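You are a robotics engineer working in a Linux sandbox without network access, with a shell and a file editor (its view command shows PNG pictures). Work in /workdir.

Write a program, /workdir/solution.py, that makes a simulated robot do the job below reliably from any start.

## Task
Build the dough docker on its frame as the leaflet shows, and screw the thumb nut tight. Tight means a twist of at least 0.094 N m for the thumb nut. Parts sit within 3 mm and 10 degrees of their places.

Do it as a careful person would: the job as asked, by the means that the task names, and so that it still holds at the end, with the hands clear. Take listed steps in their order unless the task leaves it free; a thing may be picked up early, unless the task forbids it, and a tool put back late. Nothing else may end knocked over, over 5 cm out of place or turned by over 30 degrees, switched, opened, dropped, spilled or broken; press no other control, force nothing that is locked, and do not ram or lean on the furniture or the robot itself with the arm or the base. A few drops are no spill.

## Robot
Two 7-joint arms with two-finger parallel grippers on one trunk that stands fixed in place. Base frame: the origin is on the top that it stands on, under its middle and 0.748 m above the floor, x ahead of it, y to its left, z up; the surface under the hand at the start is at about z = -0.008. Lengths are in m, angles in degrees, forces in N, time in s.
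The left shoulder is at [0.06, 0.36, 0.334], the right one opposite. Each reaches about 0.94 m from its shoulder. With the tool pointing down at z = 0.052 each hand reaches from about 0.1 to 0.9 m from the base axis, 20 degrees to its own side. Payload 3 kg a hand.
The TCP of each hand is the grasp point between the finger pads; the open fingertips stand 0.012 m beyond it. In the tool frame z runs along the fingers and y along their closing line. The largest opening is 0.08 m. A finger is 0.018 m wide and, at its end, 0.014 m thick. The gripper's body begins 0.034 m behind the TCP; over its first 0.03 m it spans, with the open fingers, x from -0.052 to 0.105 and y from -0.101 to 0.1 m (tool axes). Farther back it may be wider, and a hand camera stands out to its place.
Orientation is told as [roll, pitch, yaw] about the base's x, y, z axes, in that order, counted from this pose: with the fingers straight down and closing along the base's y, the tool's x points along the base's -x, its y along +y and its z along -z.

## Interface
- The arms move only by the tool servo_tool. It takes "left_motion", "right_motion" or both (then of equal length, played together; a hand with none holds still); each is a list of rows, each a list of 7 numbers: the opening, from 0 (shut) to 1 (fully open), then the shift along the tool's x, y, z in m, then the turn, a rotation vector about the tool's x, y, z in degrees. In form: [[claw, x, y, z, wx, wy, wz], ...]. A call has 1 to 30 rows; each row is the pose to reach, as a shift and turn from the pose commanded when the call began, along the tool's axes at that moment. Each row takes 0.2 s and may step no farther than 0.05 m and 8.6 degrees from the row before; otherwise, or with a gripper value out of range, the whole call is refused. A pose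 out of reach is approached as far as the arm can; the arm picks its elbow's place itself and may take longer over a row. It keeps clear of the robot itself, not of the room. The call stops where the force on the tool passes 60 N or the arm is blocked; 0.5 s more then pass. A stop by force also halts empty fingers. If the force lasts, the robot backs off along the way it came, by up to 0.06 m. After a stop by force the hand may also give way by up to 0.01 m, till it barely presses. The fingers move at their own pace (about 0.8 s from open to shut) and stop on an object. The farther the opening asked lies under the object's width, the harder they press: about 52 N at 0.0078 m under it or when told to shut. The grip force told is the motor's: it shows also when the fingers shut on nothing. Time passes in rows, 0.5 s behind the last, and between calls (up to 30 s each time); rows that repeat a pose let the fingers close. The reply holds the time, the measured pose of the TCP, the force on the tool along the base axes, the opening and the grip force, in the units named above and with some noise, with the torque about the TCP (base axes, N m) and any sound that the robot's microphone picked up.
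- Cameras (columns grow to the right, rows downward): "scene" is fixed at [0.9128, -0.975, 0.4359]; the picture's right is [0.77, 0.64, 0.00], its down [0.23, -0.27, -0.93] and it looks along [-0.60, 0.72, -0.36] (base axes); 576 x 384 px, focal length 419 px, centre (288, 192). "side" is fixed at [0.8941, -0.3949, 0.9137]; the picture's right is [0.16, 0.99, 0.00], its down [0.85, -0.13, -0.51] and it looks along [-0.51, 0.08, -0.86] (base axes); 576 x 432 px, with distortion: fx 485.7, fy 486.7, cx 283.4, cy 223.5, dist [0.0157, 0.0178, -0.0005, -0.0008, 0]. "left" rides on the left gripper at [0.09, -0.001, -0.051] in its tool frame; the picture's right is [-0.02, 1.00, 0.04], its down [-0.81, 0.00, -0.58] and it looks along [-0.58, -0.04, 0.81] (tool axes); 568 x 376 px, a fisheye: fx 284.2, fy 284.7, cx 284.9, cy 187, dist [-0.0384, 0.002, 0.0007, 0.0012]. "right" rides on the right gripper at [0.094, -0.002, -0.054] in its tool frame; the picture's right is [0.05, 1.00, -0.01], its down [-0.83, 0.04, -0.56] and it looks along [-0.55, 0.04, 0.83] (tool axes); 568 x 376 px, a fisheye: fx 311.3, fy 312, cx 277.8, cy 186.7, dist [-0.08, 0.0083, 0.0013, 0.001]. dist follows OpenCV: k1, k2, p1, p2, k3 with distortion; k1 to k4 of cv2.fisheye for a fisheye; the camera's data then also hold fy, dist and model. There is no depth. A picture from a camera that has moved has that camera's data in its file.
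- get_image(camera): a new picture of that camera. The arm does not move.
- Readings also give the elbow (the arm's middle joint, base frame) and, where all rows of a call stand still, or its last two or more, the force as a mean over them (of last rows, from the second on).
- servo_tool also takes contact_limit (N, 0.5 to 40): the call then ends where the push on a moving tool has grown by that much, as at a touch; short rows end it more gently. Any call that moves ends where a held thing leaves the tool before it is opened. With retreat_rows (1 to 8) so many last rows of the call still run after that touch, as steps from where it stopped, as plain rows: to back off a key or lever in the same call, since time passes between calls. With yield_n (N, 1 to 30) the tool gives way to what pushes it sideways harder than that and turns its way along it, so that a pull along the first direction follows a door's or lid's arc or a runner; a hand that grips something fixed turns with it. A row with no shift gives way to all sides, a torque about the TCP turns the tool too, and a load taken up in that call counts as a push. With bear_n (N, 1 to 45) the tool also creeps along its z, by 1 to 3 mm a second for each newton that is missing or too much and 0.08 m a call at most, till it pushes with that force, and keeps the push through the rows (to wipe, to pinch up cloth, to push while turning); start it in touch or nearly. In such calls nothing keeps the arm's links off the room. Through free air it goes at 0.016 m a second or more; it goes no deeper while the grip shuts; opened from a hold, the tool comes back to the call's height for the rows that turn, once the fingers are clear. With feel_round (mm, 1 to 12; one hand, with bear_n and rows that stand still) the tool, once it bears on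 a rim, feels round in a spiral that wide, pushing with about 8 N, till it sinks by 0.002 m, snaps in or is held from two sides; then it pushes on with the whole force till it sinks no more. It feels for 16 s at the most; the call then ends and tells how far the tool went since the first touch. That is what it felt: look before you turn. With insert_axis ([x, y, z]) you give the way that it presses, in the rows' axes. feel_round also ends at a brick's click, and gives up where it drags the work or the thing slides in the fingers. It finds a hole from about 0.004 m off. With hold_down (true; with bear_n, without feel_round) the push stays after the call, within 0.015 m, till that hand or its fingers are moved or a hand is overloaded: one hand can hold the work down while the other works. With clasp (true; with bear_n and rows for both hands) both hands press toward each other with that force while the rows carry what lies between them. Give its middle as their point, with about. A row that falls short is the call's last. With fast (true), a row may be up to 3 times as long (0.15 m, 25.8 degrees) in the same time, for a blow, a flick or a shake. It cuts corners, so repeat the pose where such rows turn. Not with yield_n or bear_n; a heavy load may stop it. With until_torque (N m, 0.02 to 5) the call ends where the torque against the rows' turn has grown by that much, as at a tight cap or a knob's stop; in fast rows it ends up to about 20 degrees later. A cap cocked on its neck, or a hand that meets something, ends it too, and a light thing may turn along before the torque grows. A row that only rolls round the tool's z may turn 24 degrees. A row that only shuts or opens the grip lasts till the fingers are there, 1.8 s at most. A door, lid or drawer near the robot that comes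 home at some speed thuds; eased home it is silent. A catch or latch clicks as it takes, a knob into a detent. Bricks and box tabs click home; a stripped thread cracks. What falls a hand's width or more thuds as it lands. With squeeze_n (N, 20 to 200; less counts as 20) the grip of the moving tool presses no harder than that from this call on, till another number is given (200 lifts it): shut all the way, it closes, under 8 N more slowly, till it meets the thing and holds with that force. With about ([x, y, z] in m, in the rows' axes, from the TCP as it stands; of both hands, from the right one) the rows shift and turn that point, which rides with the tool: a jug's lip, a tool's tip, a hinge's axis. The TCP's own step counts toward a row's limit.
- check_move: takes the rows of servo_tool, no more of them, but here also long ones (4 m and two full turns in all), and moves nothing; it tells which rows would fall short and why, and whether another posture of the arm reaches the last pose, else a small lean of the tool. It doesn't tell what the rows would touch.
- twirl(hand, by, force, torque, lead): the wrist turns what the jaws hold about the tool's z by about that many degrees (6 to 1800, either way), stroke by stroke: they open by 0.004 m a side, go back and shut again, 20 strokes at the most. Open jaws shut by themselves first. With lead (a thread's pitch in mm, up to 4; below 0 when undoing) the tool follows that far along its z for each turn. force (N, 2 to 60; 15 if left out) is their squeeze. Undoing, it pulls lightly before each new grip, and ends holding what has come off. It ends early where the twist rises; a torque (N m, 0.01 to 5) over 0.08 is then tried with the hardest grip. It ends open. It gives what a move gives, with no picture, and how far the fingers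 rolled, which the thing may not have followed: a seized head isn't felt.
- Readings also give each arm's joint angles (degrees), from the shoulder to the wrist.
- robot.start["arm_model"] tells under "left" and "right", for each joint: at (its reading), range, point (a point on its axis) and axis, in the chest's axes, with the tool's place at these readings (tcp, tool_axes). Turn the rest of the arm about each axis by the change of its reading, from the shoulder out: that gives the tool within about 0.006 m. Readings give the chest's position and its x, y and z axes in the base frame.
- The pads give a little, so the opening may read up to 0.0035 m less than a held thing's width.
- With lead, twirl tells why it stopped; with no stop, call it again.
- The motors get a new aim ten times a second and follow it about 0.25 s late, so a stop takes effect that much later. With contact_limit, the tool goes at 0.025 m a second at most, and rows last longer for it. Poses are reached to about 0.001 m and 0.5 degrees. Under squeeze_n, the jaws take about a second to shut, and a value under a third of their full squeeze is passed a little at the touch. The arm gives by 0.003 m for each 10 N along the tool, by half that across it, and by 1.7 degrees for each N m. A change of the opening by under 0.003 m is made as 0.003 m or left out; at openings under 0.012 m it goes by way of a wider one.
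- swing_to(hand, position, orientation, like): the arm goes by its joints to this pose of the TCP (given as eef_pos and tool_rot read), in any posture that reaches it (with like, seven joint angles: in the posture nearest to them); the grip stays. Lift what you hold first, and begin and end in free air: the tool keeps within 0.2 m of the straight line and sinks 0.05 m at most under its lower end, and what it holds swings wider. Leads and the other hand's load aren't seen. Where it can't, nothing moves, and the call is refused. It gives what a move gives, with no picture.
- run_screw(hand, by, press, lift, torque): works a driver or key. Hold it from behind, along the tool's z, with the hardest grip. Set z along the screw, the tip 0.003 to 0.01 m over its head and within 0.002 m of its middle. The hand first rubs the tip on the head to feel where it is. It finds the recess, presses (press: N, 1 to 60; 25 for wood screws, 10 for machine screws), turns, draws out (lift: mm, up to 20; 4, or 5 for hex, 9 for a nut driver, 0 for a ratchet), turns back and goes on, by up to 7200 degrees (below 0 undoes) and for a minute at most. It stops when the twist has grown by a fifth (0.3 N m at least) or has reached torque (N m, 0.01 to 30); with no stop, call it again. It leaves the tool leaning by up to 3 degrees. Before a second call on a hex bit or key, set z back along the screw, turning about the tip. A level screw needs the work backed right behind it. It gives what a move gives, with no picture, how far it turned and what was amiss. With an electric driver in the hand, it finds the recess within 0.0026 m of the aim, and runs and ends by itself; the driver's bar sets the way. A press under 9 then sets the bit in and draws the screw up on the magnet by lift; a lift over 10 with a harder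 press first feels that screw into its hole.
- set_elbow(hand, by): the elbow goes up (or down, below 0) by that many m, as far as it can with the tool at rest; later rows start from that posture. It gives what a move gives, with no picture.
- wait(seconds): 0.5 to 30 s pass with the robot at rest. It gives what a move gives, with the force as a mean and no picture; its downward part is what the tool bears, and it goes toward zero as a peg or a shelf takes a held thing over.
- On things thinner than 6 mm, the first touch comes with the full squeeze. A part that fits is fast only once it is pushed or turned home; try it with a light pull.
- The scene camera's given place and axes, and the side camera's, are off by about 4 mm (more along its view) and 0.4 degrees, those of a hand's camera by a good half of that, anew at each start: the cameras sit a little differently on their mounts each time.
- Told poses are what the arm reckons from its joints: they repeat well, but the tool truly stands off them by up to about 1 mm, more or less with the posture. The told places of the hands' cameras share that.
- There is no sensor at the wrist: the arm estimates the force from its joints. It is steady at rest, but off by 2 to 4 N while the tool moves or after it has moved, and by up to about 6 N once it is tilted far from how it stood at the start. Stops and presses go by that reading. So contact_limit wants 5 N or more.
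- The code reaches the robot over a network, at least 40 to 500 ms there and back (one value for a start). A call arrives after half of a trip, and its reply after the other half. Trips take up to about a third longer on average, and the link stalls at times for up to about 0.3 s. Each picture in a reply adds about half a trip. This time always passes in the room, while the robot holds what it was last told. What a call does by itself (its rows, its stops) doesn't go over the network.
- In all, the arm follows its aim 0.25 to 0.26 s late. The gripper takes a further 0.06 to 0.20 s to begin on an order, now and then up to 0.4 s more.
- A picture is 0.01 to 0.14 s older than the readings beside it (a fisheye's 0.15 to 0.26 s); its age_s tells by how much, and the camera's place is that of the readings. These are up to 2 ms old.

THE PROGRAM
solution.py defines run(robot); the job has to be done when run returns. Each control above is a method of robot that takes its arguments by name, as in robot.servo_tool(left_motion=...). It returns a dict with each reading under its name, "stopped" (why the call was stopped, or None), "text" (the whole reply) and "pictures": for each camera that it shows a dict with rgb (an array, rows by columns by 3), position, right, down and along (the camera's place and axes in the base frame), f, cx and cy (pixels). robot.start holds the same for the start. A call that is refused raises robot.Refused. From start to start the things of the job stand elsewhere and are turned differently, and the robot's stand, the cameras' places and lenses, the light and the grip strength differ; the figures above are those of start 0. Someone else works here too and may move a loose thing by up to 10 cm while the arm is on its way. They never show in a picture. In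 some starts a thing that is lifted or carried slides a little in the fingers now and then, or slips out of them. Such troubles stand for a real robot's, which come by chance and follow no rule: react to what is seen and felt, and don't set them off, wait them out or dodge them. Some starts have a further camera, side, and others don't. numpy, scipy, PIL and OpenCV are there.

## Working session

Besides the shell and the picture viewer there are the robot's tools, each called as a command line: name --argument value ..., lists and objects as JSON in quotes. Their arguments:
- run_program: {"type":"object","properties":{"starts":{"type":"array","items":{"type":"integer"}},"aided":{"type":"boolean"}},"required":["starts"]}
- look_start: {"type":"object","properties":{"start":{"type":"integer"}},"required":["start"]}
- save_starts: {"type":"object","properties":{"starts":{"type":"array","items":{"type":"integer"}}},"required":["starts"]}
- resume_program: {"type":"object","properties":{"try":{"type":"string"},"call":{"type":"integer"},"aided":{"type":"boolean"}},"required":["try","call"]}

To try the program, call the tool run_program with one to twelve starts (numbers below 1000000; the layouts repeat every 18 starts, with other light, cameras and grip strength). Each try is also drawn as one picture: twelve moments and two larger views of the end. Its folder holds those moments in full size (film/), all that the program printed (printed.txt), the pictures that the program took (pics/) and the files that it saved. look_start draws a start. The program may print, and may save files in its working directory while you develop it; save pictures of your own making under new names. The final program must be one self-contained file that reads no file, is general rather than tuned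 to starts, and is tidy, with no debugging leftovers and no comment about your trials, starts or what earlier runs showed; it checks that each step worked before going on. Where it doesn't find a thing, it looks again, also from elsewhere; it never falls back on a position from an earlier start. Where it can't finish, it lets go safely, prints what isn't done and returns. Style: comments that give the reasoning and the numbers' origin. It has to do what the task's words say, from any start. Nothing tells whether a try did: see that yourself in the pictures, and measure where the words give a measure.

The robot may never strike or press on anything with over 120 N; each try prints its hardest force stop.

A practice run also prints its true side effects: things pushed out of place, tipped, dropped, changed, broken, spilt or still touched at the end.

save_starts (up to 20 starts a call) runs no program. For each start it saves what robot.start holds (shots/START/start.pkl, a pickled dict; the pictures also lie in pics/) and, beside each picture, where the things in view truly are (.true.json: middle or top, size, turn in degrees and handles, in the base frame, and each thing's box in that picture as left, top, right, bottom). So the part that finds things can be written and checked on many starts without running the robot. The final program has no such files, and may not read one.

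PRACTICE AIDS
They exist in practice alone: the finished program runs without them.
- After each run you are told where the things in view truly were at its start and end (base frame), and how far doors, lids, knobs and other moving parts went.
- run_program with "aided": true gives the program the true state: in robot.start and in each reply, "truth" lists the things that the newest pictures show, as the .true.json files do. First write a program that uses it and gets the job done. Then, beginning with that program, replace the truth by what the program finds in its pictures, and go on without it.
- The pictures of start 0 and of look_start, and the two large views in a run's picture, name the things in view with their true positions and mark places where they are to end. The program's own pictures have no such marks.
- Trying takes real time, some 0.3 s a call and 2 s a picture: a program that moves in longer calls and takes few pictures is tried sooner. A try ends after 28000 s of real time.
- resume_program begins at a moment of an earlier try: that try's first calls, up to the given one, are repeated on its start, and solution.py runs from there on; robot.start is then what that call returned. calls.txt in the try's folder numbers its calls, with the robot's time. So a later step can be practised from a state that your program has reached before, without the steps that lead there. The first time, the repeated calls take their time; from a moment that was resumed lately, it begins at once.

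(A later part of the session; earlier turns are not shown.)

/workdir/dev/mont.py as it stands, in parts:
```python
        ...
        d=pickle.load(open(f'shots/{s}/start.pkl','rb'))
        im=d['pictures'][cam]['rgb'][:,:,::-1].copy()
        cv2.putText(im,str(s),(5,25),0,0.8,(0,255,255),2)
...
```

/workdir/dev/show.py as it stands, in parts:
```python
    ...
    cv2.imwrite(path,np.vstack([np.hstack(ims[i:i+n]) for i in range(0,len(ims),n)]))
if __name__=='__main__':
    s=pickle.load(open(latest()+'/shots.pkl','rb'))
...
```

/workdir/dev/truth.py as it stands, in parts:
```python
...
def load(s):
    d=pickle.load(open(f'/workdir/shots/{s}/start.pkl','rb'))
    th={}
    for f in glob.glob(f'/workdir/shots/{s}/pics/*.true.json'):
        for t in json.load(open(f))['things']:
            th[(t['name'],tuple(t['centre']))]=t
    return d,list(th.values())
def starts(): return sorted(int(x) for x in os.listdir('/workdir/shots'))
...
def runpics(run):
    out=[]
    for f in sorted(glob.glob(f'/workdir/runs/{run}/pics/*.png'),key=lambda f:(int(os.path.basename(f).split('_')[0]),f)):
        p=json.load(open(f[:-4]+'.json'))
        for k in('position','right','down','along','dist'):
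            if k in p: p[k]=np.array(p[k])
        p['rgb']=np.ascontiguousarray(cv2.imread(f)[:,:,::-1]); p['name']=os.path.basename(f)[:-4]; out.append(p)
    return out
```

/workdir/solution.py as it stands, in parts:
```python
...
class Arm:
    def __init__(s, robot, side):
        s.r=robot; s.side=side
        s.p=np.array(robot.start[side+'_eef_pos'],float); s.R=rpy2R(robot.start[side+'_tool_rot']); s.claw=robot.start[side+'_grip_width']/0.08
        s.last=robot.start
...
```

View /workdir/view/a.png

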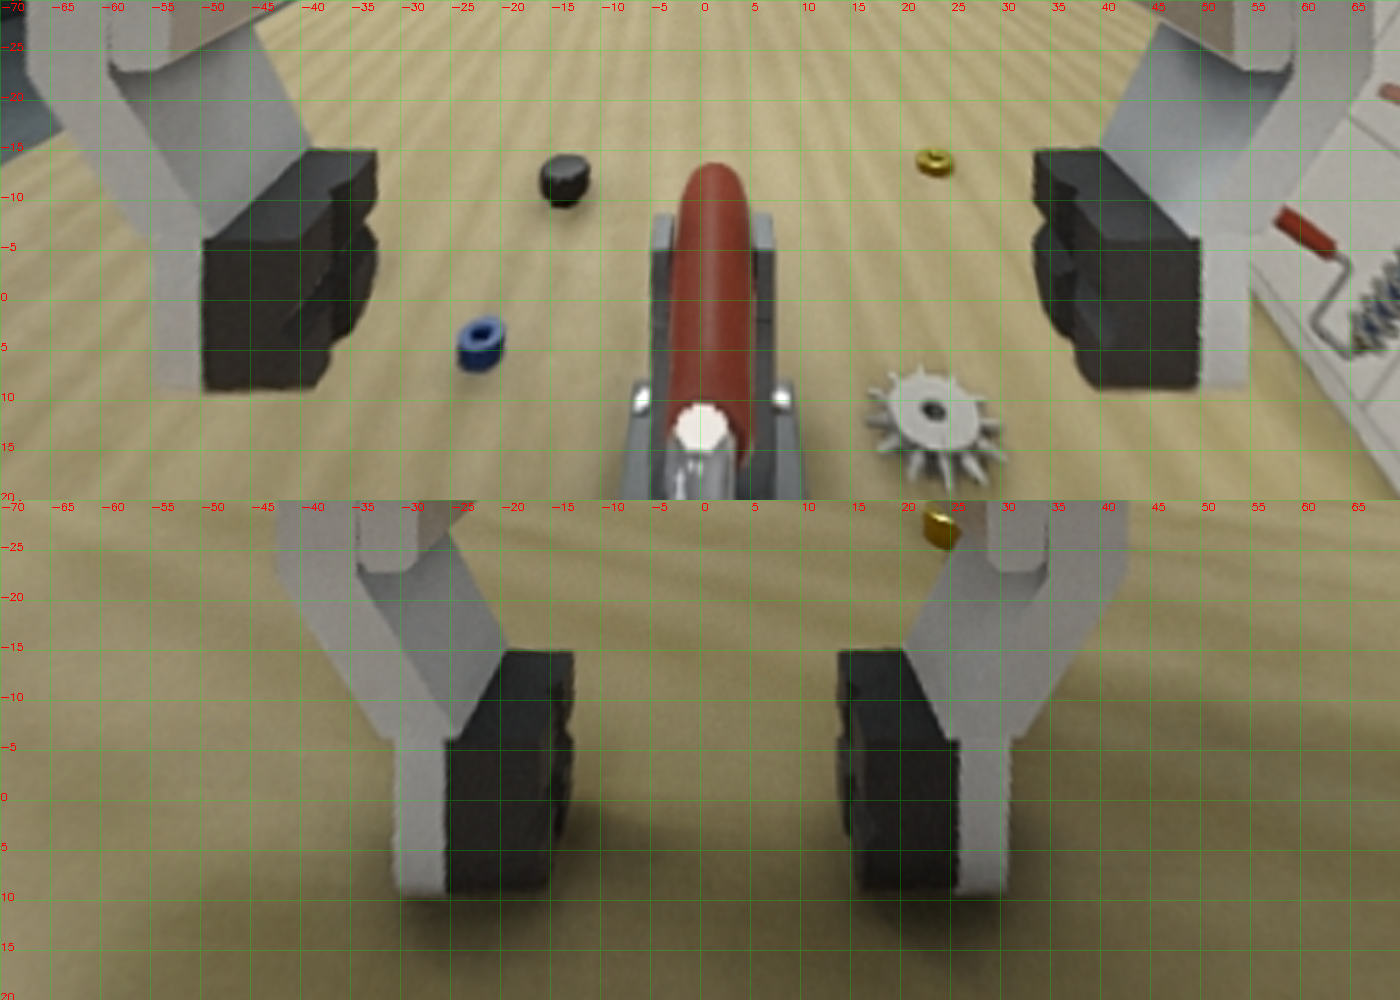

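```bash
mkdir -p /workdir/dev/src; cd /workdir/dev; cat > src/10_geometry.py <<'E'
import re
from dataclasses import dataclass

import cv2
import numpy as np
from scipy import ndimage
from scipy.spatial.transform import Rotation

UP = np.array([0.0, 0.0, 1.0])
TOOL_DOWN = np.diag([-1.0, 1.0, -1.0])      # the tool's axes at roll = pitch = yaw = 0


class GiveUp(Exception):
    """The job cannot be finished; the text says why."""


# ---------------------------------------------------------------------------
# Geometry
# ---------------------------------------------------------------------------

def wrap(angle, period=360.0):
    """The angle, brought as near to zero as whole periods allow."""
    return (angle + period / 2) % period - period / 2


def heading(angle):
    """Level unit vector(s) at this angle from the base's x."""
    a = np.radians(angle)
    return np.stack([np.cos(a), np.sin(a), np.zeros_like(a)], -1)


def bearing(v):
    return float(np.degrees(np.arctan2(v[1], v[0])))


def level_distance(a, b):
    return float(np.hypot(a[0] - b[0], a[1] - b[1]))


def at_height(p, z):
    return np.array([p[0], p[1], z])


def tool_axes(yaw, pitch=0.0, roll=0.0):
    """The tool's axes as columns. A pitch above zero raises the hand's camera side."""
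    return Rotation.from_euler("xyz", [roll, pitch, yaw], degrees=True).as_matrix() @ TOOL_DOWN


def turn_by(rotvec):
    return Rotation.from_rotvec(rotvec, degrees=True).as_matrix()


def lattice(*axes):
    """Every combination of the given values, one to a row."""
    return np.stack(np.meshgrid(*axes, indexing="ij"), -1).reshape(-1, len(axes)).astype(float)


def span(half, step):
    """Evenly spaced values from -half to half."""
    return np.linspace(-half, half, 2 * int(round(half / step)) + 1)


E
cat > src/20_views.py <<'E'
# ---------------------------------------------------------------------------
# Pictures, and fitting outlines to them
# ---------------------------------------------------------------------------

def sample(image, uv):
    """The image at these pixels, interpolated; zero outside."""
    flat = np.asarray(uv, np.float32).reshape(-1, 2)
    count = len(flat)
    # cv2.remap takes maps of under 32767 entries a side, so fold the list.
    folded = np.zeros((-(-count // 1024) * 1024, 2), np.float32)
    folded[:count] = flat
    out = cv2.remap(image, folded.reshape(-1, 1024, 2), None, cv2.INTER_LINEAR)
    return out.reshape(len(folded), -1)[:count].reshape(np.shape(uv)[:-1] + image.shape[2:])


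class View:
    """A picture with its camera's place and lens."""

    def __init__(self, picture):
        self.position = np.array(picture["position"], float)
        self.axes = np.array([picture[k] for k in ("right", "down", "along")], float)
        self.focal = np.array([picture["f"], picture.get("fy", picture["f"])], float)
        self.centre = np.array([picture["cx"], picture["cy"]], float)
        self.dist = picture.get("dist")
        self.fisheye = picture.get("model") == "fisheye"
        # In logarithms, exposure and colour cast drop out of every difference.
        # The 10 grey levels that are added keep the grain of dark things small.
        rgb = np.asarray(picture["rgb"], np.float32)
        self.log = np.log(rgb + 10.0)
        self.smooth = cv2.GaussianBlur(rgb / max(float(np.median(rgb)), 20.0), (0, 0), 0.6)
        self.valid = np.zeros(rgb.shape[:2], np.float32)
        self.valid[2:-2, 2:-2] = 1.0
        if self.fisheye:        # the corners lie outside the lens's circle
            rows, columns = np.indices(rgb.shape[:2])
            radius = np.hypot(columns - self.centre[0], rows - self.centre[1])
            self.valid[radius > 0.485 * rgb.shape[1]] = 0.0
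        self.tcp = self.tool = None     # the hand's pose, for a hand's camera

    def project(self, points):
        x, y, z = np.moveaxis((np.asarray(points) - self.position) @ self.axes.T, -1, 0)
        k = self.dist
        if self.fisheye:
            r = np.maximum(np.hypot(x, y), 1e-9)
            t = np.minimum(np.arctan2(r, z), 1.5)
            t2 = t * t
            gain = t * (1 + t2 * (k[0] + t2 * (k[1] + t2 * (k[2] + t2 * k[3])))) / r
            a, b = x * gain, y * gain
        else:
            z = np.maximum(z, 1e-6)
            a, b = np.clip(x / z, -1.2, 1.2), np.clip(y / z, -1.2, 1.2)
            if k is not None:
                r2 = a * a + b * b
                gain = 1 + r2 * (k[0] + r2 * (k[1] + r2 * k[4]))
                a, b = (a * gain + 2 * k[2] * a * b + k[3] * (r2 + 2 * a * a),
                        b * gain + 2 * k[3] * a * b + k[2] * (r2 + 2 * b * b))
        return np.stack([a, b], -1) * self.focal + self.centre

    def read(self, image, points):
        """The image at these places in the room, and whether each is in sight."""
        uv = self.project(points)
        return sample(image, uv), sample(self.valid, uv) > 0.99

    def hide(self, corners):
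        """Mark as out of sight what a convex body with these corners covers."""
        hull = cv2.convexHull(np.round(self.project(corners)).astype(np.int32))
        cv2.fillConvexPoly(self.valid, hull, 0.0)

    def outline(self, edges):
        """Pixels and unit normals of edges, given as [point, a point just outside it]."""
        uv = self.project(edges)
        along = uv[..., 1, :] - uv[..., 0, :]
        along /= np.maximum(np.linalg.norm(along, axis=-1, keepdims=True), 1e-9)
        return uv[..., 0, :], along[..., ::-1] * [1.0, -1.0]

    def contrast(self, uv, normal):
        """How much the colour changes across an edge at these pixels."""
        step = sample(self.smooth, uv + 0.8 * normal) - sample(self.smooth, uv - 0.8 * normal)
        return np.linalg.norm(step, axis=-1) * (sample(self.valid, uv) > 0.99)


def segment(a, b, count):
    """A straight edge as pairs: a point on it, and one a little farther along it."""
    a, b = np.asarray(a, float), np.asarray(b, float)
    t = np.linspace(0, 1, count)[:, None] + [0.0, 0.01]
    return a + t[..., None] * (b - a)


def arc(centre, radius, first, last, count):
    """A level arc as such pairs."""
    return centre + radius * heading(np.linspace(first, last, count)[:, None] + [0.0, 0.5])


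def edge_score(view, edges):
    """0 to 1: how well outlines (one to a row of the first axes) lie on edges in the picture."""
    strength = view.contrast(*view.outline(edges))
    return np.mean(strength / (strength + 0.15), -1)


def fit_edges(views, model, guess, spread, reaches=(3.0, 2.0, 1.5, 1.5)):
    """Refine a model's parameters till its outline lies on the pictures' edges.

    model(parameters, view) gives the edges; spread is how far each parameter is
    expected to lie from the guess. Each round looks so many pixels to either side
    of the outline for the strongest change of colour, then takes a least-squares
    step in which points that disagree with the rest count for little.
    Gives the parameters and the share of the outline that was found.
    """
    guess, spread = np.asarray(guess, float), np.asarray(spread, float)
    x = guess.copy()
    for reach in reaches:
        steps = span(reach, 0.125)
        slopes, offsets, strengths = [], [], []
        for view in views:
            uv, normal = view.outline(model(x, view))
            profile = view.contrast(uv[:, None] + steps[:, None] * normal[:, None], normal[:, None])
            best = ndimage.gaussian_filter1d(profile, 2.0, axis=1, mode="nearest").argmax(1)
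            inside = (best > 0) & (best < len(steps) - 1)
            offsets.append(steps[best])
            strengths.append(profile.max(1) * inside)
            nudged = [view.project(model(x + 0.02 * d, view)[:, 0]) for d in np.diag(spread)]
            slopes.append(np.sum((np.array(nudged) - uv) * normal, -1).T / 0.02)
        slope, offset, strength = np.vstack(slopes), np.hstack(offsets), np.hstack(strengths)
        trust = strength ** 2 / (strength ** 2 + 0.08 ** 2)     # 0.08: about twice the grain
        step = np.zeros(len(x))
        for tolerance in (reach, reach / 2, 0.5, 0.5):
            weight = 4.0 * trust / (1 + ((offset - slope @ step) / tolerance) ** 2) ** 2
            step = np.linalg.solve(slope.T * weight @ slope + np.eye(len(x)),
                                   slope.T @ (weight * offset) - (x - guess) / spread)
        x += step * spread
    return x, float(np.mean(trust * (np.abs(offset - slope @ step) < 0.75)))


E
cat > build.py <<'E'
import glob,sys
src=''.join(open(f).read() for f in sorted(glob.glob('/workdir/dev/src/*.py'))).rstrip()+'\n'
open('/workdir/dev/sol.py','w').write(src)
if len(sys.argv)>1:
    extra='' if sys.argv[1]=='final' else '\n\n'+''.join(open('/workdir/dev/'+f).read() for f in sys.argv[1:])
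    open('/workdir/solution.py','w').write(src+extra)
E
python3 build.py; cat > padfit.py <<'E'
from sol import *; from truth import *
def pad(yo=0.0497,zt=-0.003,yt=0.0472,xf=-0.009):
    e=np.concatenate([segment([.009,yo,-.001],[.009,yo,.0105],12),segment([.009,.041,.012],[.009,.0485,.012],10),
      segment([xf,.041,zt],[xf,.046,zt],8),segment([xf,.04,zt+.001],[xf,.04,zt+.004],4)])
    return np.concatenate([e,e*[1,-1,1]])
out=[]
for s in starts():
    d,_=load(s)
    for h in('left','right'):
        v=View(d['pictures'][h]); r=d[h+'_tool_rot']; R=tool_axes(r[2],r[1],r[0]); p=np.array(d[h+'_eef_pos'])
        sh=lattice(span(.009,.0015),span(.008,.0005),span(.009,.0005))
        E=pad()
        sc=edge_score(v,p+(E[None]+sh[:,None,None])@R.T)
        g=sh[sc.argmax()]
        m=lambda x,view:p+(pad(x[6],x[7])@turn_by(x[3:6]).T+x[:3])@R.T
        x,q=fit_edges([v],m,[*g,0,0,0,.0497,-.003],[.004]*3+[.25]*3+[.001,.001])
        out.append(np.r_[x[:3]*1e3,x[3:6],x[6:]*1e3,q,sc.max()])
out=np.array(out); np.set_printoptions(precision=2,suppress=True,linewidth=150)
print(out[18:24]); print(np.median(out,0),out.mean(0),out.std(0),out.min(0),out.max(0),sep='\n')
E
time python3 padfit.py
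cat > stats.py <<'E'
from sol import *; from truth import *
from collections import defaultdict
D=defaultdict(list)
for s in starts():
    d,th=load(s)
    fr=[t for t in th if t['name']=='docker frame'][0]; k=fr['size'][0]/.2105; z=fr['foot_top_z'][0]-.0104*k
    u=heading(fr['yaw']); n=heading(fr['yaw']+90); ax=at_height(fr['centre'],z)-u*.0958*k
    for c,p in d['pictures'].items():
        v=View(p)
        col,ok=v.read(v.log,lattice(np.arange(.15,.7,.01),np.arange(-.4,.4,.01)+fr['centre'][1],[z])); col=col[ok]
        w=col[:,0]-col[:,2]; hi=np.percentile(w,93); tb=np.median(col[np.abs(w-hi)<.15],0); D['table'].append(tb)
        seen={tuple(t['centre']) for t in json.load(open(f'/workdir/shots/{s}/pics/000_{c}.true.json'))['things']}
        def add(name,P):
            col,ok=v.read(v.log,P)
            if ok.all(): D[name].append(np.median(col,0)-tb)
        for t in th:
            if tuple(t['centre']) not in seen: continue
            if t['name'] not in('leaflet','docker frame') and c in('left','right'):
                add(t['name'],at_height(t['centre'],t['foot_top_z'][1])+heading(np.arange(0,360,30))*min(.011,t['size'][0]*.3))
            if t['name']=='docker frame':
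                add('handle',ax+UP*.098*k+np.linspace(.1,.14,8)[:,None]*u)
                add('stand',ax+UP*.008*k+np.linspace(0,.2,18)[:,None]*u+n*.022*np.sign(n@(v.position-ax)))
            if t['name']=='leaflet':
                a=heading(t['yaw']); b=heading(t['yaw']+90)
                add('leaflet',at_height(t['centre'],z+.08)-b*.045+np.linspace(-.15,.15,18)[:,None]*a)
np.set_printoptions(precision=2,suppress=True,linewidth=170)
for k,v in D.items():
    v=np.array(v); f=np.stack([v.mean(1),v[:,0]-v[:,2],v[:,0]-v[:,1],v[:,1]-v[:,2]])
    print(f'{k:12}',len(v),*[f'{n}{np.percentile(a,[3,15,50,85,97])}' for n,a in zip(('lum','R-B','R-G','G-B'),f)])
E
python3 stats.py
```

```text
[[ 2.7  -0.37 -3.62  0.03 -0.01  0.12 48.76 -2.32  0.97  0.8 ]
 [-3.27 -2.29  0.54  0.3  -0.04 -0.11 48.96 -2.56  0.95  0.79]
 [ 2.29 -1.61 -1.7   0.15 -0.03 -0.08 48.96 -2.41  0.99  0.81]
 [ 1.67 -4.4  -3.98 -0.04 -0.03  0.05 49.06 -2.37  0.83  0.58]
 [ 0.31  0.82 -4.86 -0.09 -0.02  0.22 48.96 -2.69  0.99  0.77]
 [-0.47  0.82 -3.16  0.12 -0.02 -0.07 49.   -2.62  0.97  0.78]]
[ 0.16 -0.19 -2.42  0.01 -0.03  0.01 49.03 -2.64  0.95  0.77]
[-0.04 -0.24 -2.    0.01 -0.03  0.01 49.02 -2.62  0.93  0.76]
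[2.17 1.61 2.18 0.12 0.01 0.09 0.09 0.15 0.05 0.06]
[-5.91 -4.4  -5.82 -0.3  -0.05 -0.17 48.76 -2.97  0.74  0.54]
[ 4.7   2.9   3.82  0.3   0.    0.22 49.22 -2.13  0.99  0.85]
table        152 lum[4.67 4.77 4.92 5.06 5.17] R-B[0.25 0.31 0.41 0.56 0.65] R-G[0.03 0.08 0.15 0.25 0.31] G-B[0.07 0.16 0.26 0.36 0.5 ]
handle       124 lum[-0.67 -0.54 -0.34 -0.16  0.02] R-B[-0.22  0.31  0.51  0.76  0.94] R-G[-0.05  0.48  0.65  0.82  0.93] G-B[-0.44 -0.31 -0.11  0.09  0.2 ]
stand        114 lum[-0.67 -0.44 -0.27 -0.06  0.01] R-B[-0.64 -0.56 -0.45 -0.36 -0.22] R-G[-0.29 -0.24 -0.17 -0.11 -0.08] G-B[-0.47 -0.4  -0.28 -0.17 -0.1 ]
leaflet      138 lum[-0.06  0.02  0.22  0.33  0.42] R-B[-0.49 -0.42 -0.34 -0.26 -0.21] R-G[-0.26 -0.19 -0.12 -0.07 -0.05] G-B[-0.37 -0.32 -0.21 -0.11 -0.06]
end bush     91 lum[-0.72 -0.56 -0.32 -0.03  0.32] R-B[-0.04  0.25  0.5   0.69  0.96] R-G[-0.13 -0.05  0.03  0.11  0.37] G-B[0.06 0.22 0.44 0.65 0.91]
spiked disc  231 lum[0.13 0.21 0.36 0.49 0.56] R-B[-0.55 -0.45 -0.35 -0.26 -0.22] R-G[-0.24 -0.21 -0.14 -0.08 -0.05] G-B[-0.4  -0.33 -0.2  -0.11 -0.08]
spacer       210 lum[-0.64 -0.46 -0.3  -0.14 -0.05] R-B[-1.34 -1.15 -0.92 -0.59 -0.22] R-G[-0.63 -0.52 -0.37 -0.2  -0.07] G-B[-0.77 -0.67 -0.53 -0.35 -0.17]
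thumb nut    48 lum[-1.07 -0.94 -0.78 -0.65 -0.44] R-B[-0.49 -0.45 -0.35 -0.27 -0.1 ] R-G[-0.23 -0.2  -0.11 -0.05 -0.01] G-B[-0.41 -0.29 -0.22 -0.14 -0.08]
real	0m30.786s
user	0m27.464s
sys	0m4.284s
```

```bash
cd /workdir/dev; sed -i 's/given as \[point, a point just outside it\]/given as pairs of points/' src/20_views.py; cat > src/30_eye.py <<'E'
# ---------------------------------------------------------------------------
# The hand's camera
# ---------------------------------------------------------------------------

def pad_edges():
    """Edges of the two black pads of the open hand (tool frame, measured in its pictures)."""
    one = np.concatenate([
        segment([0.009, 0.049, -0.003], [0.009, 0.049, 0.0085], 12),
        segment([0.009, 0.041, 0.010], [0.009, 0.048, 0.010], 10),
        segment([-0.009, 0.041, -0.0046], [-0.009, 0.046, -0.0046], 8),
        segment([-0.009, 0.040, -0.0036], [-0.009, 0.040, -0.0006], 4)])
    return np.concatenate([one, one * [1, -1, 1]])


def camera_offset(views):
    """How far a hand's camera truly sits from its told place, in the tool frame.

    The told place is some millimetres out, more than a bore's play on the axle.
    The pads stand beside the grasp point, so once they are seen where they are,
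    so is everything near the fingers.
    """
    edges = pad_edges()

    def model(shift, view):
        return view.tcp + (edges + shift[..., None, None, :]) @ view.tool.T

    shifts = lattice(span(0.009, 0.0015), span(0.008, 0.0005), span(0.009, 0.0005))
    score = sum(edge_score(view, model(shifts, view)) for view in views[:3])
    shift, found = fit_edges(views, model, shifts[score.argmax()], [0.004] * 3)
    if found < 0.5:
        raise GiveUp("a hand's camera does not show its fingers")
    return -shift


def hand_view(picture, tcp, tool, opening, offset):
    """A hand camera's view from its corrected place, without what the hand covers."""
    view = View(picture)
    view.tcp, view.tool = tcp, tool
    view.position = view.position + tool @ offset
    view.hide(tcp + lattice([-0.03, 0.02], span(0.1, 0.02), [-0.05, -0.03]) @ tool.T)
    for side in (-1, 1):
        inner = side * opening / 2
        pad = lattice([-0.009, 0.009], inner + side * np.array([-0.0005, 0.016]), [-0.005, 0.011])
        root = lattice([-0.011, 0.011], inner + side * np.array([0.016, 0.03]), [-0.034, -0.022])
        view.hide(tcp + pad @ tool.T)
        view.hide(tcp + np.vstack([root, lattice([-0.009, 0.009], [inner + side * 0.006,
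                                                 inner + side * 0.016], [-0.004])]) @ tool.T)
    return view


E
cat > src/40_find.py <<'E'
# ---------------------------------------------------------------------------
# The kit, and finding it by its colours
# ---------------------------------------------------------------------------

@dataclass(frozen=True)
class Kind:
    """A kind of part. Sizes are those of a kit of middling size, measured in close
    pictures; a kit is larger or smaller as a whole, by Frame.scale."""
    name: str
    radius: float       # over everything
    face: float         # radius of the round top face
    bore: float         # radius of the bore's mouth
    height: float


BUSH = Kind("end bush", 0.0108, 0.0108, 0.0050, 0.0078)
DISC = Kind("spiked disc", 0.0262, 0.0168, 0.0050, 0.0109)
SPACER = Kind("spacer", 0.0094, 0.0094, 0.0050, 0.0099)
NUT = Kind("thumb nut", 0.0148, 0.0142, 0.0, 0.0214)
KINDS = (BUSH, DISC, SPACER, NUT)

# The leaflet's steps 2 to 9, from the collar up; step 10 is the nut.
STACK = [BUSH] + [DISC, SPACER] * 5 + [DISC, BUSH]

# The frame in its stand: heights over the table, lengths from the axle toward the handle.
AXLE_RADIUS, AXLE_TOP, COLLAR_TOP = 0.004, 0.177, 0.0338
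HANDLE_HEIGHT, HANDLE_FROM, HANDLE_TO, HANDLE_RADIUS = 0.093, 0.088, 0.201, 0.0125
STAND_FROM, STAND_TO, STAND_HALF_WIDTH = -0.026, 0.212, 0.031


@dataclass(eq=False)
class Part:
    kind: Kind
    place: np.ndarray           # the middle of its foot
    spikes: float = None        # the bearing of a disc's spike or the nut's lobe, once seen


@dataclass
class Frame:
    foot: np.ndarray            # on the table, under the axle
    yaw: float                  # from the axle toward the handle
    scale: float = 1.0
    tip: np.ndarray = None      # the top of the axle, once seen from near by


def ramp(value, zero, one):
    return np.clip((value - zero) / (one - zero), 0.0, 1.0).astype(np.float32)


def colour_maps(view, table_z):
    """For each pixel, how much it looks like each material (0 to 1).

    Colours are taken against the wooden top, the commonest warm colour in the picture.
    """
    if not hasattr(view, "maps"):
        colours, seen = view.read(view.log, lattice(span(0.45, 0.01) + 0.35, span(0.7, 0.01), [table_z]))
        colours = colours[seen]
        warmth = colours[:, 0] - colours[:, 2]
        wood = np.median(colours[np.abs(warmth - np.percentile(warmth, 90)) < 0.16], 0)
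        red, green, blue = np.moveaxis(cv2.GaussianBlur(view.log, (0, 0), 0.6) - wood, -1, 0)
        light = (red + green + blue) / 3
        cool = ramp(blue - red, 0.12, 0.22)
        bluish = ramp(blue - red, 0.55, 0.8)
        reddish = ramp(red - green, 0.25, 0.45) * ramp(green - blue, 0.4, 0.25)
        brassy = ramp(green - blue, 0.1, 0.3)
        dark = ramp(light, -0.4, -0.65)
        view.maps = {
            "wood": (1 - cool) * (1 - reddish) * (1 - brassy) * ramp(light, -1.0, -0.7),
            "grey": cool * (1 - bluish),
            "red": reddish,
            "paper": cool * (1 - bluish) * ramp(light, -0.4, -0.2),
            BUSH: brassy,
            DISC: cool * (1 - bluish) * ramp(light, -0.25, 0.0),
            SPACER: bluish,
            NUT: dark * ramp(blue - red, 0.05, 0.15) * (1 - bluish)}
    return view.maps


class Plan:
    """A level grid over the table, onto which pictures are laid."""

    def __init__(self, low, high, cell):
        self.cell = cell
        x, y = np.arange(low[0], high[0], cell), np.arange(low[1], high[1], cell)
        self.points = lattice(x, y, [0.0]).reshape(len(x), len(y), 3)

    def lay(self, view, material, table_z, height):
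        """A material's map, for things at this height, and where the view has sight."""
        value, seen = view.read(colour_maps(view, table_z)[material], self.points + (table_z + height) * UP)
        return value * seen, seen.astype(np.float32)

    def mean(self, views, material, table_z, height):
        layers = [self.lay(view, material, table_z, height) for view in views]
        return sum(value for value, _ in layers) / (sum(seen for _, seen in layers) + 0.3)

    def over(self, layer, inside, reach):
        """The mean of a layer over a shape, with that shape's origin at every cell in turn."""
        steps = np.arange(-int(reach / self.cell) - 1, int(reach / self.cell) + 2) * self.cell
        kernel = inside(*np.meshgrid(steps, steps, indexing="ij")).astype(np.float32)
        return cv2.filter2D(layer, -1, kernel / kernel.sum(), borderType=cv2.BORDER_CONSTANT)

    def over_ring(self, layer, inner, outer):
        return self.over(layer, lambda x, y: (np.hypot(x, y) >= inner) & (np.hypot(x, y) <= outer), outer)

    def over_strip(self, layer, yaw, along, across):
        c, s, _ = heading(yaw)

        def within(value, limits):
            return ramp(np.minimum(value - limits[0], limits[1] - value), -self.cell / 2, self.cell / 2)

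        return self.over(layer, lambda x, y: within(c * x + s * y, along) * within(c * y - s * x, across),
                         np.hypot(np.abs(along).max(), np.abs(across).max()))

    def best(self, score_at, choices):
        """The highest score over all cells and choices, with its place and its choice."""
        found = []
        for choice in choices:
            score = score_at(*choice)
            cell = np.unravel_index(score.argmax(), score.shape)
            found.append((float(score[cell]), self.points[cell], choice))
        return max(found, key=lambda entry: entry[0])


BENCH_LOW, BENCH_HIGH = (-0.15, -0.9), (1.05, 0.9)      # all that the hands can reach


def find_frame(views, table_z):
    """The frame: a red handle over one end of a long grey stand. None if there is none."""
    def search(plan, choices):
        red = plan.mean(views, "red", table_z, HANDLE_HEIGHT)
        solid = 1 - plan.mean(views, "wood", table_z, 0.006)

        def score(yaw, k):
            def standing_out(layer, first, last, half):
                inner = plan.over_strip(layer, yaw, (first, last), (-half, half))
                wider = plan.over_strip(layer, yaw, (first - 0.012, last + 0.012), (-half - 0.012, half + 0.012))
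                return 0.3 * inner + inner - wider

            return (2 * standing_out(red, HANDLE_FROM * k, HANDLE_TO * k, HANDLE_RADIUS * k)
                    * standing_out(solid, STAND_FROM * k, STAND_TO * k, STAND_HALF_WIDTH * k))

        return plan.best(score, choices)

    _, place, (yaw, _) = search(Plan(BENCH_LOW, BENCH_HIGH, 0.006), lattice(np.arange(0, 360, 5), [1.0]))
    score, place, (yaw, scale) = search(Plan(place - 0.27, place + 0.27, 0.002),
                                        lattice(yaw + span(5, 1), 1 + span(0.06, 0.03)))
    return Frame(at_height(place, table_z), yaw, scale) if score > 0.15 else None


def find_leaflet(views, table_z):
    """The leaflet's foot, an edge some 0.4 m long between wood and paper with wood at both
    ends. Gives its middle, the way it faces and its width, or None."""
    def search(plan, choices):
        # Wood that any two cameras see is wood; the others had something in their way.
        wood = ramp(sum(plan.lay(view, "wood", table_z, 0.0)[0] for view in views), 0.3, 1.5)
        paper = plan.mean(views, "paper", table_z, 0.0) * (1 - wood)

        def score(facing, half):
            front = plan.over_strip(wood, facing, (0.0, 0.02), (-half, half))
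            sheet = plan.over_strip(paper, facing, (-0.1, 0.0), (-half, half))
            left = plan.over_strip(wood, facing, (-0.1, 0.0), (half, half + 0.02))
            right = plan.over_strip(wood, facing, (-0.1, 0.0), (-half - 0.02, -half))
            return front * sheet * np.sqrt(np.abs(left * right))

        return plan.best(score, choices)

    _, place, (facing, _) = search(Plan(BENCH_LOW, BENCH_HIGH, 0.01), lattice(np.arange(0, 360, 5), [0.2, 0.22]))
    score, place, (facing, half) = search(Plan(place - 0.32, place + 0.32, 0.004),
                                          lattice(facing + span(4, 1), 0.21 + span(0.03, 0.006)))
    return (at_height(place, table_z), facing, 2 * half) if score > 0.25 else None


def find_wall(views, table_z, leaflet):
    """The wall behind the leaflet: a point at its foot and the way it faces.

    Its steel skirting mirrors the wood, so the edge to look for is the skirting's top.
    """
    foot, facing, width = leaflet
    options = lattice(facing + span(20, 1), np.arange(0.42 * width, 0.42 * width + 0.2, 0.005))
    sideways = np.concatenate([np.arange(0.25, 0.7, 0.015), -np.arange(0.25, 0.7, 0.015)])
    out, along = heading(options[:, :1]), heading(options[:, :1] + 90)
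    line = foot + 0.05 * UP - options[:, 1:, None] * out + sideways[:, None] * along
    score = np.zeros(len(options))
    for view in views:
        before, seen = view.read(colour_maps(view, table_z)["wood"], line + 0.02 * out - 0.02 * UP)
        behind, also = view.read(colour_maps(view, table_z)["wood"], line + 0.02 * UP)
        score += np.sum((before - behind) * seen * also, 1)
    facing, depth = options[score.argmax()]
    return foot - depth * heading(facing), facing


def find_parts(views, table_z, scale, low=BENCH_LOW, high=BENCH_HIGH):
    """Loose parts: patches of a kind's colour and size with wood round them."""
    plan = Plan(low, high, 0.002)
    found = []
    for kind in KINDS:
        height, face, radius = 0.8 * kind.height * scale, kind.face * scale, kind.radius * scale
        total = weights = 0.0
        for view in views:
            colour, seen = plan.lay(view, kind, table_z, height)
            wood, _ = plan.lay(view, "wood", table_z, height)
            around = (radius + 0.004, radius + 0.012)
            score = plan.over_ring(colour, kind.bore, face) - 0.8 * plan.over_ring(colour, *around)
            # A view counts by how many pixels it spends on the spot, and not at all
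            # where it sees no wood near it.
            ray = plan.points + table_z * UP - view.position
            pixels = np.pi * (face * view.focal[0]) ** 2 * -ray[..., 2] / np.linalg.norm(ray, axis=-1) ** 3
            weight = (ramp(pixels, 5, 120) * ramp(plan.over_ring(wood, *around), 0.35, 0.65)
                      * ramp(plan.over_ring(seen, 0, face), 0.7, 1.0))
            total, weights = total + weight * score, weights + weight
        score = total / (weights + 0.1)
        for cell in np.argwhere((score > 0.4) & (score == ndimage.maximum_filter(score, 9))):
            found.append((score[tuple(cell)], Part(kind, plan.points[tuple(cell)] + table_z * UP)))
    parts = []
    for score, part in sorted(found, key=lambda entry: -entry[0]):
        part.score = score
        if all(level_distance(part.place, other.place) > 0.8 * (part.kind.radius + other.kind.radius)
               for other in parts):
            parts.append(part)
    return parts


E
python3 build.py; cat > t_find.py <<'E'
from sol import *; from truth import *; import sys,time
np.set_printoptions(precision=1,suppress=True,linewidth=170)
def survey_views(run,n=12,side=False):
    s=int(run.split('start')[1]); d,th=load(s%18); pics=runpics(run)[:n]
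    views=[View(p) for p in pics if p['name'][4:] in (('scene','side') if side else ('scene',))]
    for h in('left','right'):
        ps=[p for p in pics if p['name'].endswith(h)]; r=d[h+'_tool_rot']; R=tool_axes(r[2],r[1],r[0]); t=np.array(d[h+'_eef_pos'])
        raw=[View(p) for p in ps]; A0=raw[0].axes; c0=R.T@(raw[0].position-t)
        for v in raw: v.tool=v.axes.T@A0@R; v.tcp=v.position-v.tool@c0
        off=camera_offset(raw)
        views+=[hand_view(p,v.tcp,v.tool,.08,off) for p,v in zip(ps,raw)]
    return views,th
def report(parts,th):
    T=[t for t in th if t['name'] not in('leaflet','docker frame')]; used=set(); errs=[]; sc=[]
    for p in parts:
        m=[i for i,t in enumerate(T) if t['name']==p.kind.name and level_distance(t['centre'],p.place)<.012]
        if m: used.add(m[0]); errs.append(level_distance(T[m[0]]['centre'],p.place)); sc.append((round(float(p.score),2),p.kind.name[-4:]))
        else: print('   FALSE',p.kind.name,p.place[:2].round(3).tolist(),round(float(p.score),2))
    for i,t in enumerate(T):
        if i not in used: print('   MISS',t['name'],t['centre'])
    print('   parts maxerr',round(max(errs)*1e3,1),sorted(sc)[:3])
if __name__=='__main__':
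  for run in sys.argv[1:]:
    run=os.path.basename(run); views,th=survey_views(run); t0=time.time()
    fr=[t for t in th if t['name']=='docker frame'][0]; lf=[t for t in th if t['name']=='leaflet'][0]
    k=fr['size'][0]/.2105; ax=np.array(fr['centre'])-heading(fr['yaw'])*.0958*k; z=-0.005
    f=find_frame(views,z); l=find_leaflet(views,z); w=find_wall(views,z,l)
    foot=np.array(lf['centre'])+heading(lf['yaw']-90)*lf['size'][1]/2
    print(run,len(views),'frame',(f.foot-ax)[:2]*1e3,wrap(f.yaw-fr['yaw']),round(f.scale-k,3),'leaf',np.array([(l[0]-foot)@heading(l[1]),(l[0]-foot)@heading(l[1]+90)])*1e3,wrap(l[1]+90-lf['yaw']),round(l[2]-lf['size'][0],3),'wall',w[1],[round(float((np.array([.06,y,0])-w[0])@heading(w[1])),3) for y in(.36,-.36)],round(level_distance(w[0],l[0]),3),round(time.time()-t0,1))
    report(find_parts(views,z,f.scale),th)
E
time python3 t_find.py ../runs/008_*
```

```text
Traceback (most recent call last):
  File "/workdir/dev/t_find.py", line 24, in <module>
    run=os.path.basename(run); views,th=survey_views(run); t0=time.time()
                                        ~~~~~~~~~~~~^^^^^
  File "/workdir/dev/t_find.py", line 10, in survey_views
    off=camera_offset(raw)
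  File "/workdir/dev/sol.py", line 225, in camera_offset
    raise GiveUp("a hand's camera does not show its fingers")
sol.GiveUp: a hand's camera does not show its fingers

real	0m1.697s
user	0m1.627s
sys	0m0.240s
```

```bash
cd /workdir/dev; python3 - <<'E'
from sol import *; from truth import *; from show import grid
d,th=load(0); pics=runpics('008_start54'); print([p['name'] for p in pics])
ims=[]
for h in('left','right'):
    ps=[p for p in pics if p['name'].endswith(h)]; r=d[h+'_tool_rot']; R=tool_axes(r[2],r[1],r[0]); t=np.array(d[h+'_eef_pos'])
    raw=[View(p) for p in ps]; A0=raw[0].axes; c0=R.T@(raw[0].position-t); print(c0,t)
    for v in raw: v.tool=v.axes.T@A0@R; v.tcp=v.position-v.tool@c0; print(v.tcp.round(4))
print([load(s)[0]['left_eef_pos'] for s in (0,18,36)],[load(s)[0]['right_eef_pos'] for s in (0,18,36)])
E
```

```text
['000_left', '000_right', '000_scene', '000_side', '002_left', '005_left', '007_left', '010_left', '012_right', '015_right', '017_right', '020_right']
[-0.0136  0.0551 -0.0656] [ 0.4812 -0.0625  0.3714]
[ 0.4812 -0.0625  0.3714]
[ 0.5464 -0.1175  0.371 ]
[0.4696 0.0055 0.3716]
[0.5972 0.1013 0.3716]
[ 0.6942 -0.0071  0.3716]
[ 0.138   0.0021 -0.1001] [ 0.3774 -0.4455  0.3536]
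[ 0.3774 -0.4455  0.3536]
[ 0.3134 -0.4981  0.3528]
[ 0.3744 -0.4622  0.3534]
[ 0.3401 -0.3917  0.3541]
[ 0.2741 -0.4166  0.3532]
[[0.4812, -0.0625, 0.3714], [0.4844, -0.0243, 0.3835], [0.4768, -0.0916, 0.374]] [[0.3774, -0.4455, 0.3536], [0.3857, -0.4027, 0.3277], [0.454, -0.4953, 0.3158]]
```

save_starts --starts '[54,55,56,57,58,59,60,61,62]'

```text
shots/54: start.pkl, pics/000_scene.true.json, pics/000_right.true.json, pics/000_left.true.json, pics/000_side.true.json
shots/55: start.pkl, pics/000_scene.true.json, pics/000_right.true.json, pics/000_left.true.json, pics/000_side.true.json
shots/56: start.pkl, pics/000_scene.true.json, pics/000_right.true.json, pics/000_left.true.json, pics/000_side.true.json
shots/57: start.pkl, pics/000_scene.true.json, pics/000_right.true.json, pics/000_left.true.json, pics/000_side.true.json
shots/58: start.pkl, pics/000_scene.true.json, pics/000_right.true.json, pics/000_left.true.json, pics/000_side.true.json
shots/59: start.pkl, pics/000_scene.true.json, pics/000_right.true.json, pics/000_left.true.json, pics/000_side.true.json
shots/60: start.pkl, pics/000_scene.true.json, pics/000_right.true.json, pics/000_left.true.json, pics/000_side.true.json
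shots/61: start.pkl, pics/000_scene.true.json, pics/000_right.true.json, pics/000_left.true.json, pics/000_side.true.json
shots/62: start.pkl, pics/000_scene.true.json, pics/000_right.true.json, pics/000_left.true.json, pics/000_side.true.json
```

```bash
cd /workdir/dev; sed -i 's/load(s%18)/load(s)/' t_find.py; time python3 t_find.py ../runs/008_*
```

```text
008_start54 11 frame [ 2.2 -0.6] 0.0 -0.004 leaf [-315.5 -457.3] 6.0 -0.063 wall 223.0 [0.54, 1.031] 0.256 3.3
   FALSE thumb nut [0.152, -0.434] 0.54
   FALSE thumb nut [0.162, 0.262] 0.52
   FALSE thumb nut [0.506, -0.35] 0.5
   FALSE spiked disc [0.492, 0.008] 0.48
   FALSE spiked disc [0.626, -0.108] 0.45
   FALSE spiked disc [0.058, -0.436] 0.44
   FALSE end bush [0.78, -0.046] 0.43
   FALSE thumb nut [0.054, -0.01] 0.42
   FALSE spiked disc [0.576, -0.066] 0.42
   FALSE end bush [0.666, 0.024] 0.41
   FALSE spiked disc [0.618, 0.232] 0.4
   FALSE thumb nut [-0.062, -0.27] 0.4
   parts maxerr 6.0 [(0.48, 'acer'), (0.52, 'acer'), (0.55, 'acer')]
008_start55 3 frame [-13.3 -15.1] -3.0 0.062 leaf [  79.6 -165.6] -36.0 -0.059 wall 100.0 [0.585, -0.125] 0.151 3.0
   FALSE spiked disc [0.298, 0.246] 0.84
   FALSE spacer [0.278, 0.326] 0.52
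   FALSE spacer [0.23, 0.238] 0.48
   FALSE spiked disc [0.726, -0.09] 0.48
   FALSE spiked disc [0.65, 0.044] 0.43
   FALSE spiked disc [0.608, 0.022] 0.43
   FALSE end bush [0.162, 0.11] 0.4
   MISS end bush [0.175, 0.117, 0.002]
   MISS spacer [0.103, 0.168, 0.003]
   MISS spacer [0.246, -0.014, 0.003]
   MISS spacer [0.293, 0.332, 0.003]
   MISS spacer [0.248, 0.248, 0.003]
   MISS spiked disc [0.316, 0.253, 0.003]
   parts maxerr 10.6 [(0.43, 'acer'), (0.59, 'bush'), (0.73, ' nut')]
008_start56 11 frame [-0.5  3.9] 0.0 0.026 leaf [-4.1  2.2] 0.0 0.005 wall 186.0 [0.76, 0.835] 0.256 3.4
   FALSE spiked disc [0.668, -0.394] 0.66
   FALSE spiked disc [0.756, -0.016] 0.65
   FALSE spiked disc [0.618, -0.05] 0.59
   FALSE spiked disc [0.634, -0.198] 0.51
   FALSE spiked disc [0.624, -0.132] 0.48
   FALSE spiked disc [0.05, -0.44] 0.45
   FALSE spiked disc [0.646, -0.286] 0.42
   parts maxerr 3.2 [(0.63, 'acer'), (0.73, ' nut'), (0.76, 'acer')]
008_start57 11 frame [1.3 1.4] 0.0 0.007 leaf [-241.   479.5] -40.0 -0.029 wall 109.0 [0.879, 0.199] 0.286 3.4
   FALSE thumb nut [0.29, 0.082] 0.7
   FALSE thumb nut [0.152, -0.268] 0.59
   FALSE spiked disc [0.454, 0.202] 0.57
   FALSE spiked disc [0.704, 0.068] 0.46
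   FALSE spiked disc [0.576, -0.036] 0.45
   FALSE thumb nut [0.152, 0.436] 0.44
   FALSE spiked disc [0.408, 0.2] 0.44
   FALSE thumb nut [0.154, -0.418] 0.42
   FALSE spiked disc [0.058, 0.284] 0.42
   FALSE spiked disc [0.626, 0.006] 0.41
   parts maxerr 7.6 [(0.52, 'acer'), (0.52, 'acer'), (0.54, 'acer')]
008_start58 3 frame [ 1.9 -3.5] 0.0 0.013 leaf [8.1 1.3] 4.0 0.062 wall 218.0 [0.395, 0.839] 0.222 3.1
   FALSE thumb nut [0.316, -0.248] 0.61
   FALSE spiked disc [0.81, -0.024] 0.51
   FALSE spiked disc [0.438, 0.162] 0.5
   FALSE spiked disc [0.698, -0.112] 0.48
   FALSE spacer [0.206, -0.264] 0.46
   MISS spacer [0.262, -0.062, -0.001]
   MISS thumb nut [0.306, -0.232, 0.004]
   parts maxerr 11.4 [(0.43, 'acer'), (0.67, 'acer'), (0.68, 'disc')]
008_start59 11 frame [2.1 0.1] -2.0 0.005 leaf [10.6 15.2] -5.0 0.049 wall 138.0 [0.805, 0.324] 0.272 3.5
   FALSE spiked disc [0.632, 0.164] 0.6
   FALSE thumb nut [0.156, -0.264] 0.59
   FALSE spiked disc [0.516, 0.03] 0.56
   FALSE thumb nut [0.154, 0.3] 0.48
   FALSE spiked disc [0.368, -0.142] 0.48
   FALSE spiked disc [0.436, -0.37] 0.47
   FALSE spiked disc [0.562, 0.084] 0.47
   FALSE spiked disc [0.752, 0.062] 0.44
   FALSE spiked disc [0.396, -0.104] 0.44
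   FALSE thumb nut [0.154, 0.438] 0.43
   FALSE thumb nut [0.244, 0.08] 0.43
   FALSE thumb nut [0.104, 0.446] 0.43
   FALSE thumb nut [0.026, -0.038] 0.43
   FALSE spiked disc [0.598, 0.124] 0.4
   parts maxerr 3.6 [(0.71, 'acer'), (0.74, 'acer'), (0.74, 'acer')]
008_start60 11 frame [-3.2  2.2] 0.0 0.029 leaf [-0.7 -8.2] 0.0 0.021 wall 225.0 [0.336, 0.845] 0.276 3.4
   FALSE spiked disc [0.722, -0.222] 0.59
   FALSE spiked disc [0.47, 0.076] 0.58
   FALSE spiked disc [0.308, -0.156] 0.58
   FALSE spiked disc [0.444, -0.884] 0.51
   FALSE spiked disc [0.628, -0.12] 0.44
   FALSE spiked disc [0.584, -0.066] 0.42
   FALSE spiked disc [0.302, -0.744] 0.4
   FALSE spiked disc [0.67, -0.17] 0.4
   parts maxerr 4.0 [(0.67, 'acer'), (0.68, 'acer'), (0.71, 'bush')]Traceback (most recent call last):
  File "/workdir/dev/t_find.py", line 25, in <module>
    fr=[t for t in th if t['name']=='docker frame'][0]; lf=[t for t in th if t['name']=='leaflet'][0]
                                                           ~~~~~~~~~~~~~~~~~~~~~~~~~~~~~~~~~~~~~~~^^^
IndexError: list index out of range

real	1m11.164s
user	1m8.371s
sys	0m4.533s
```

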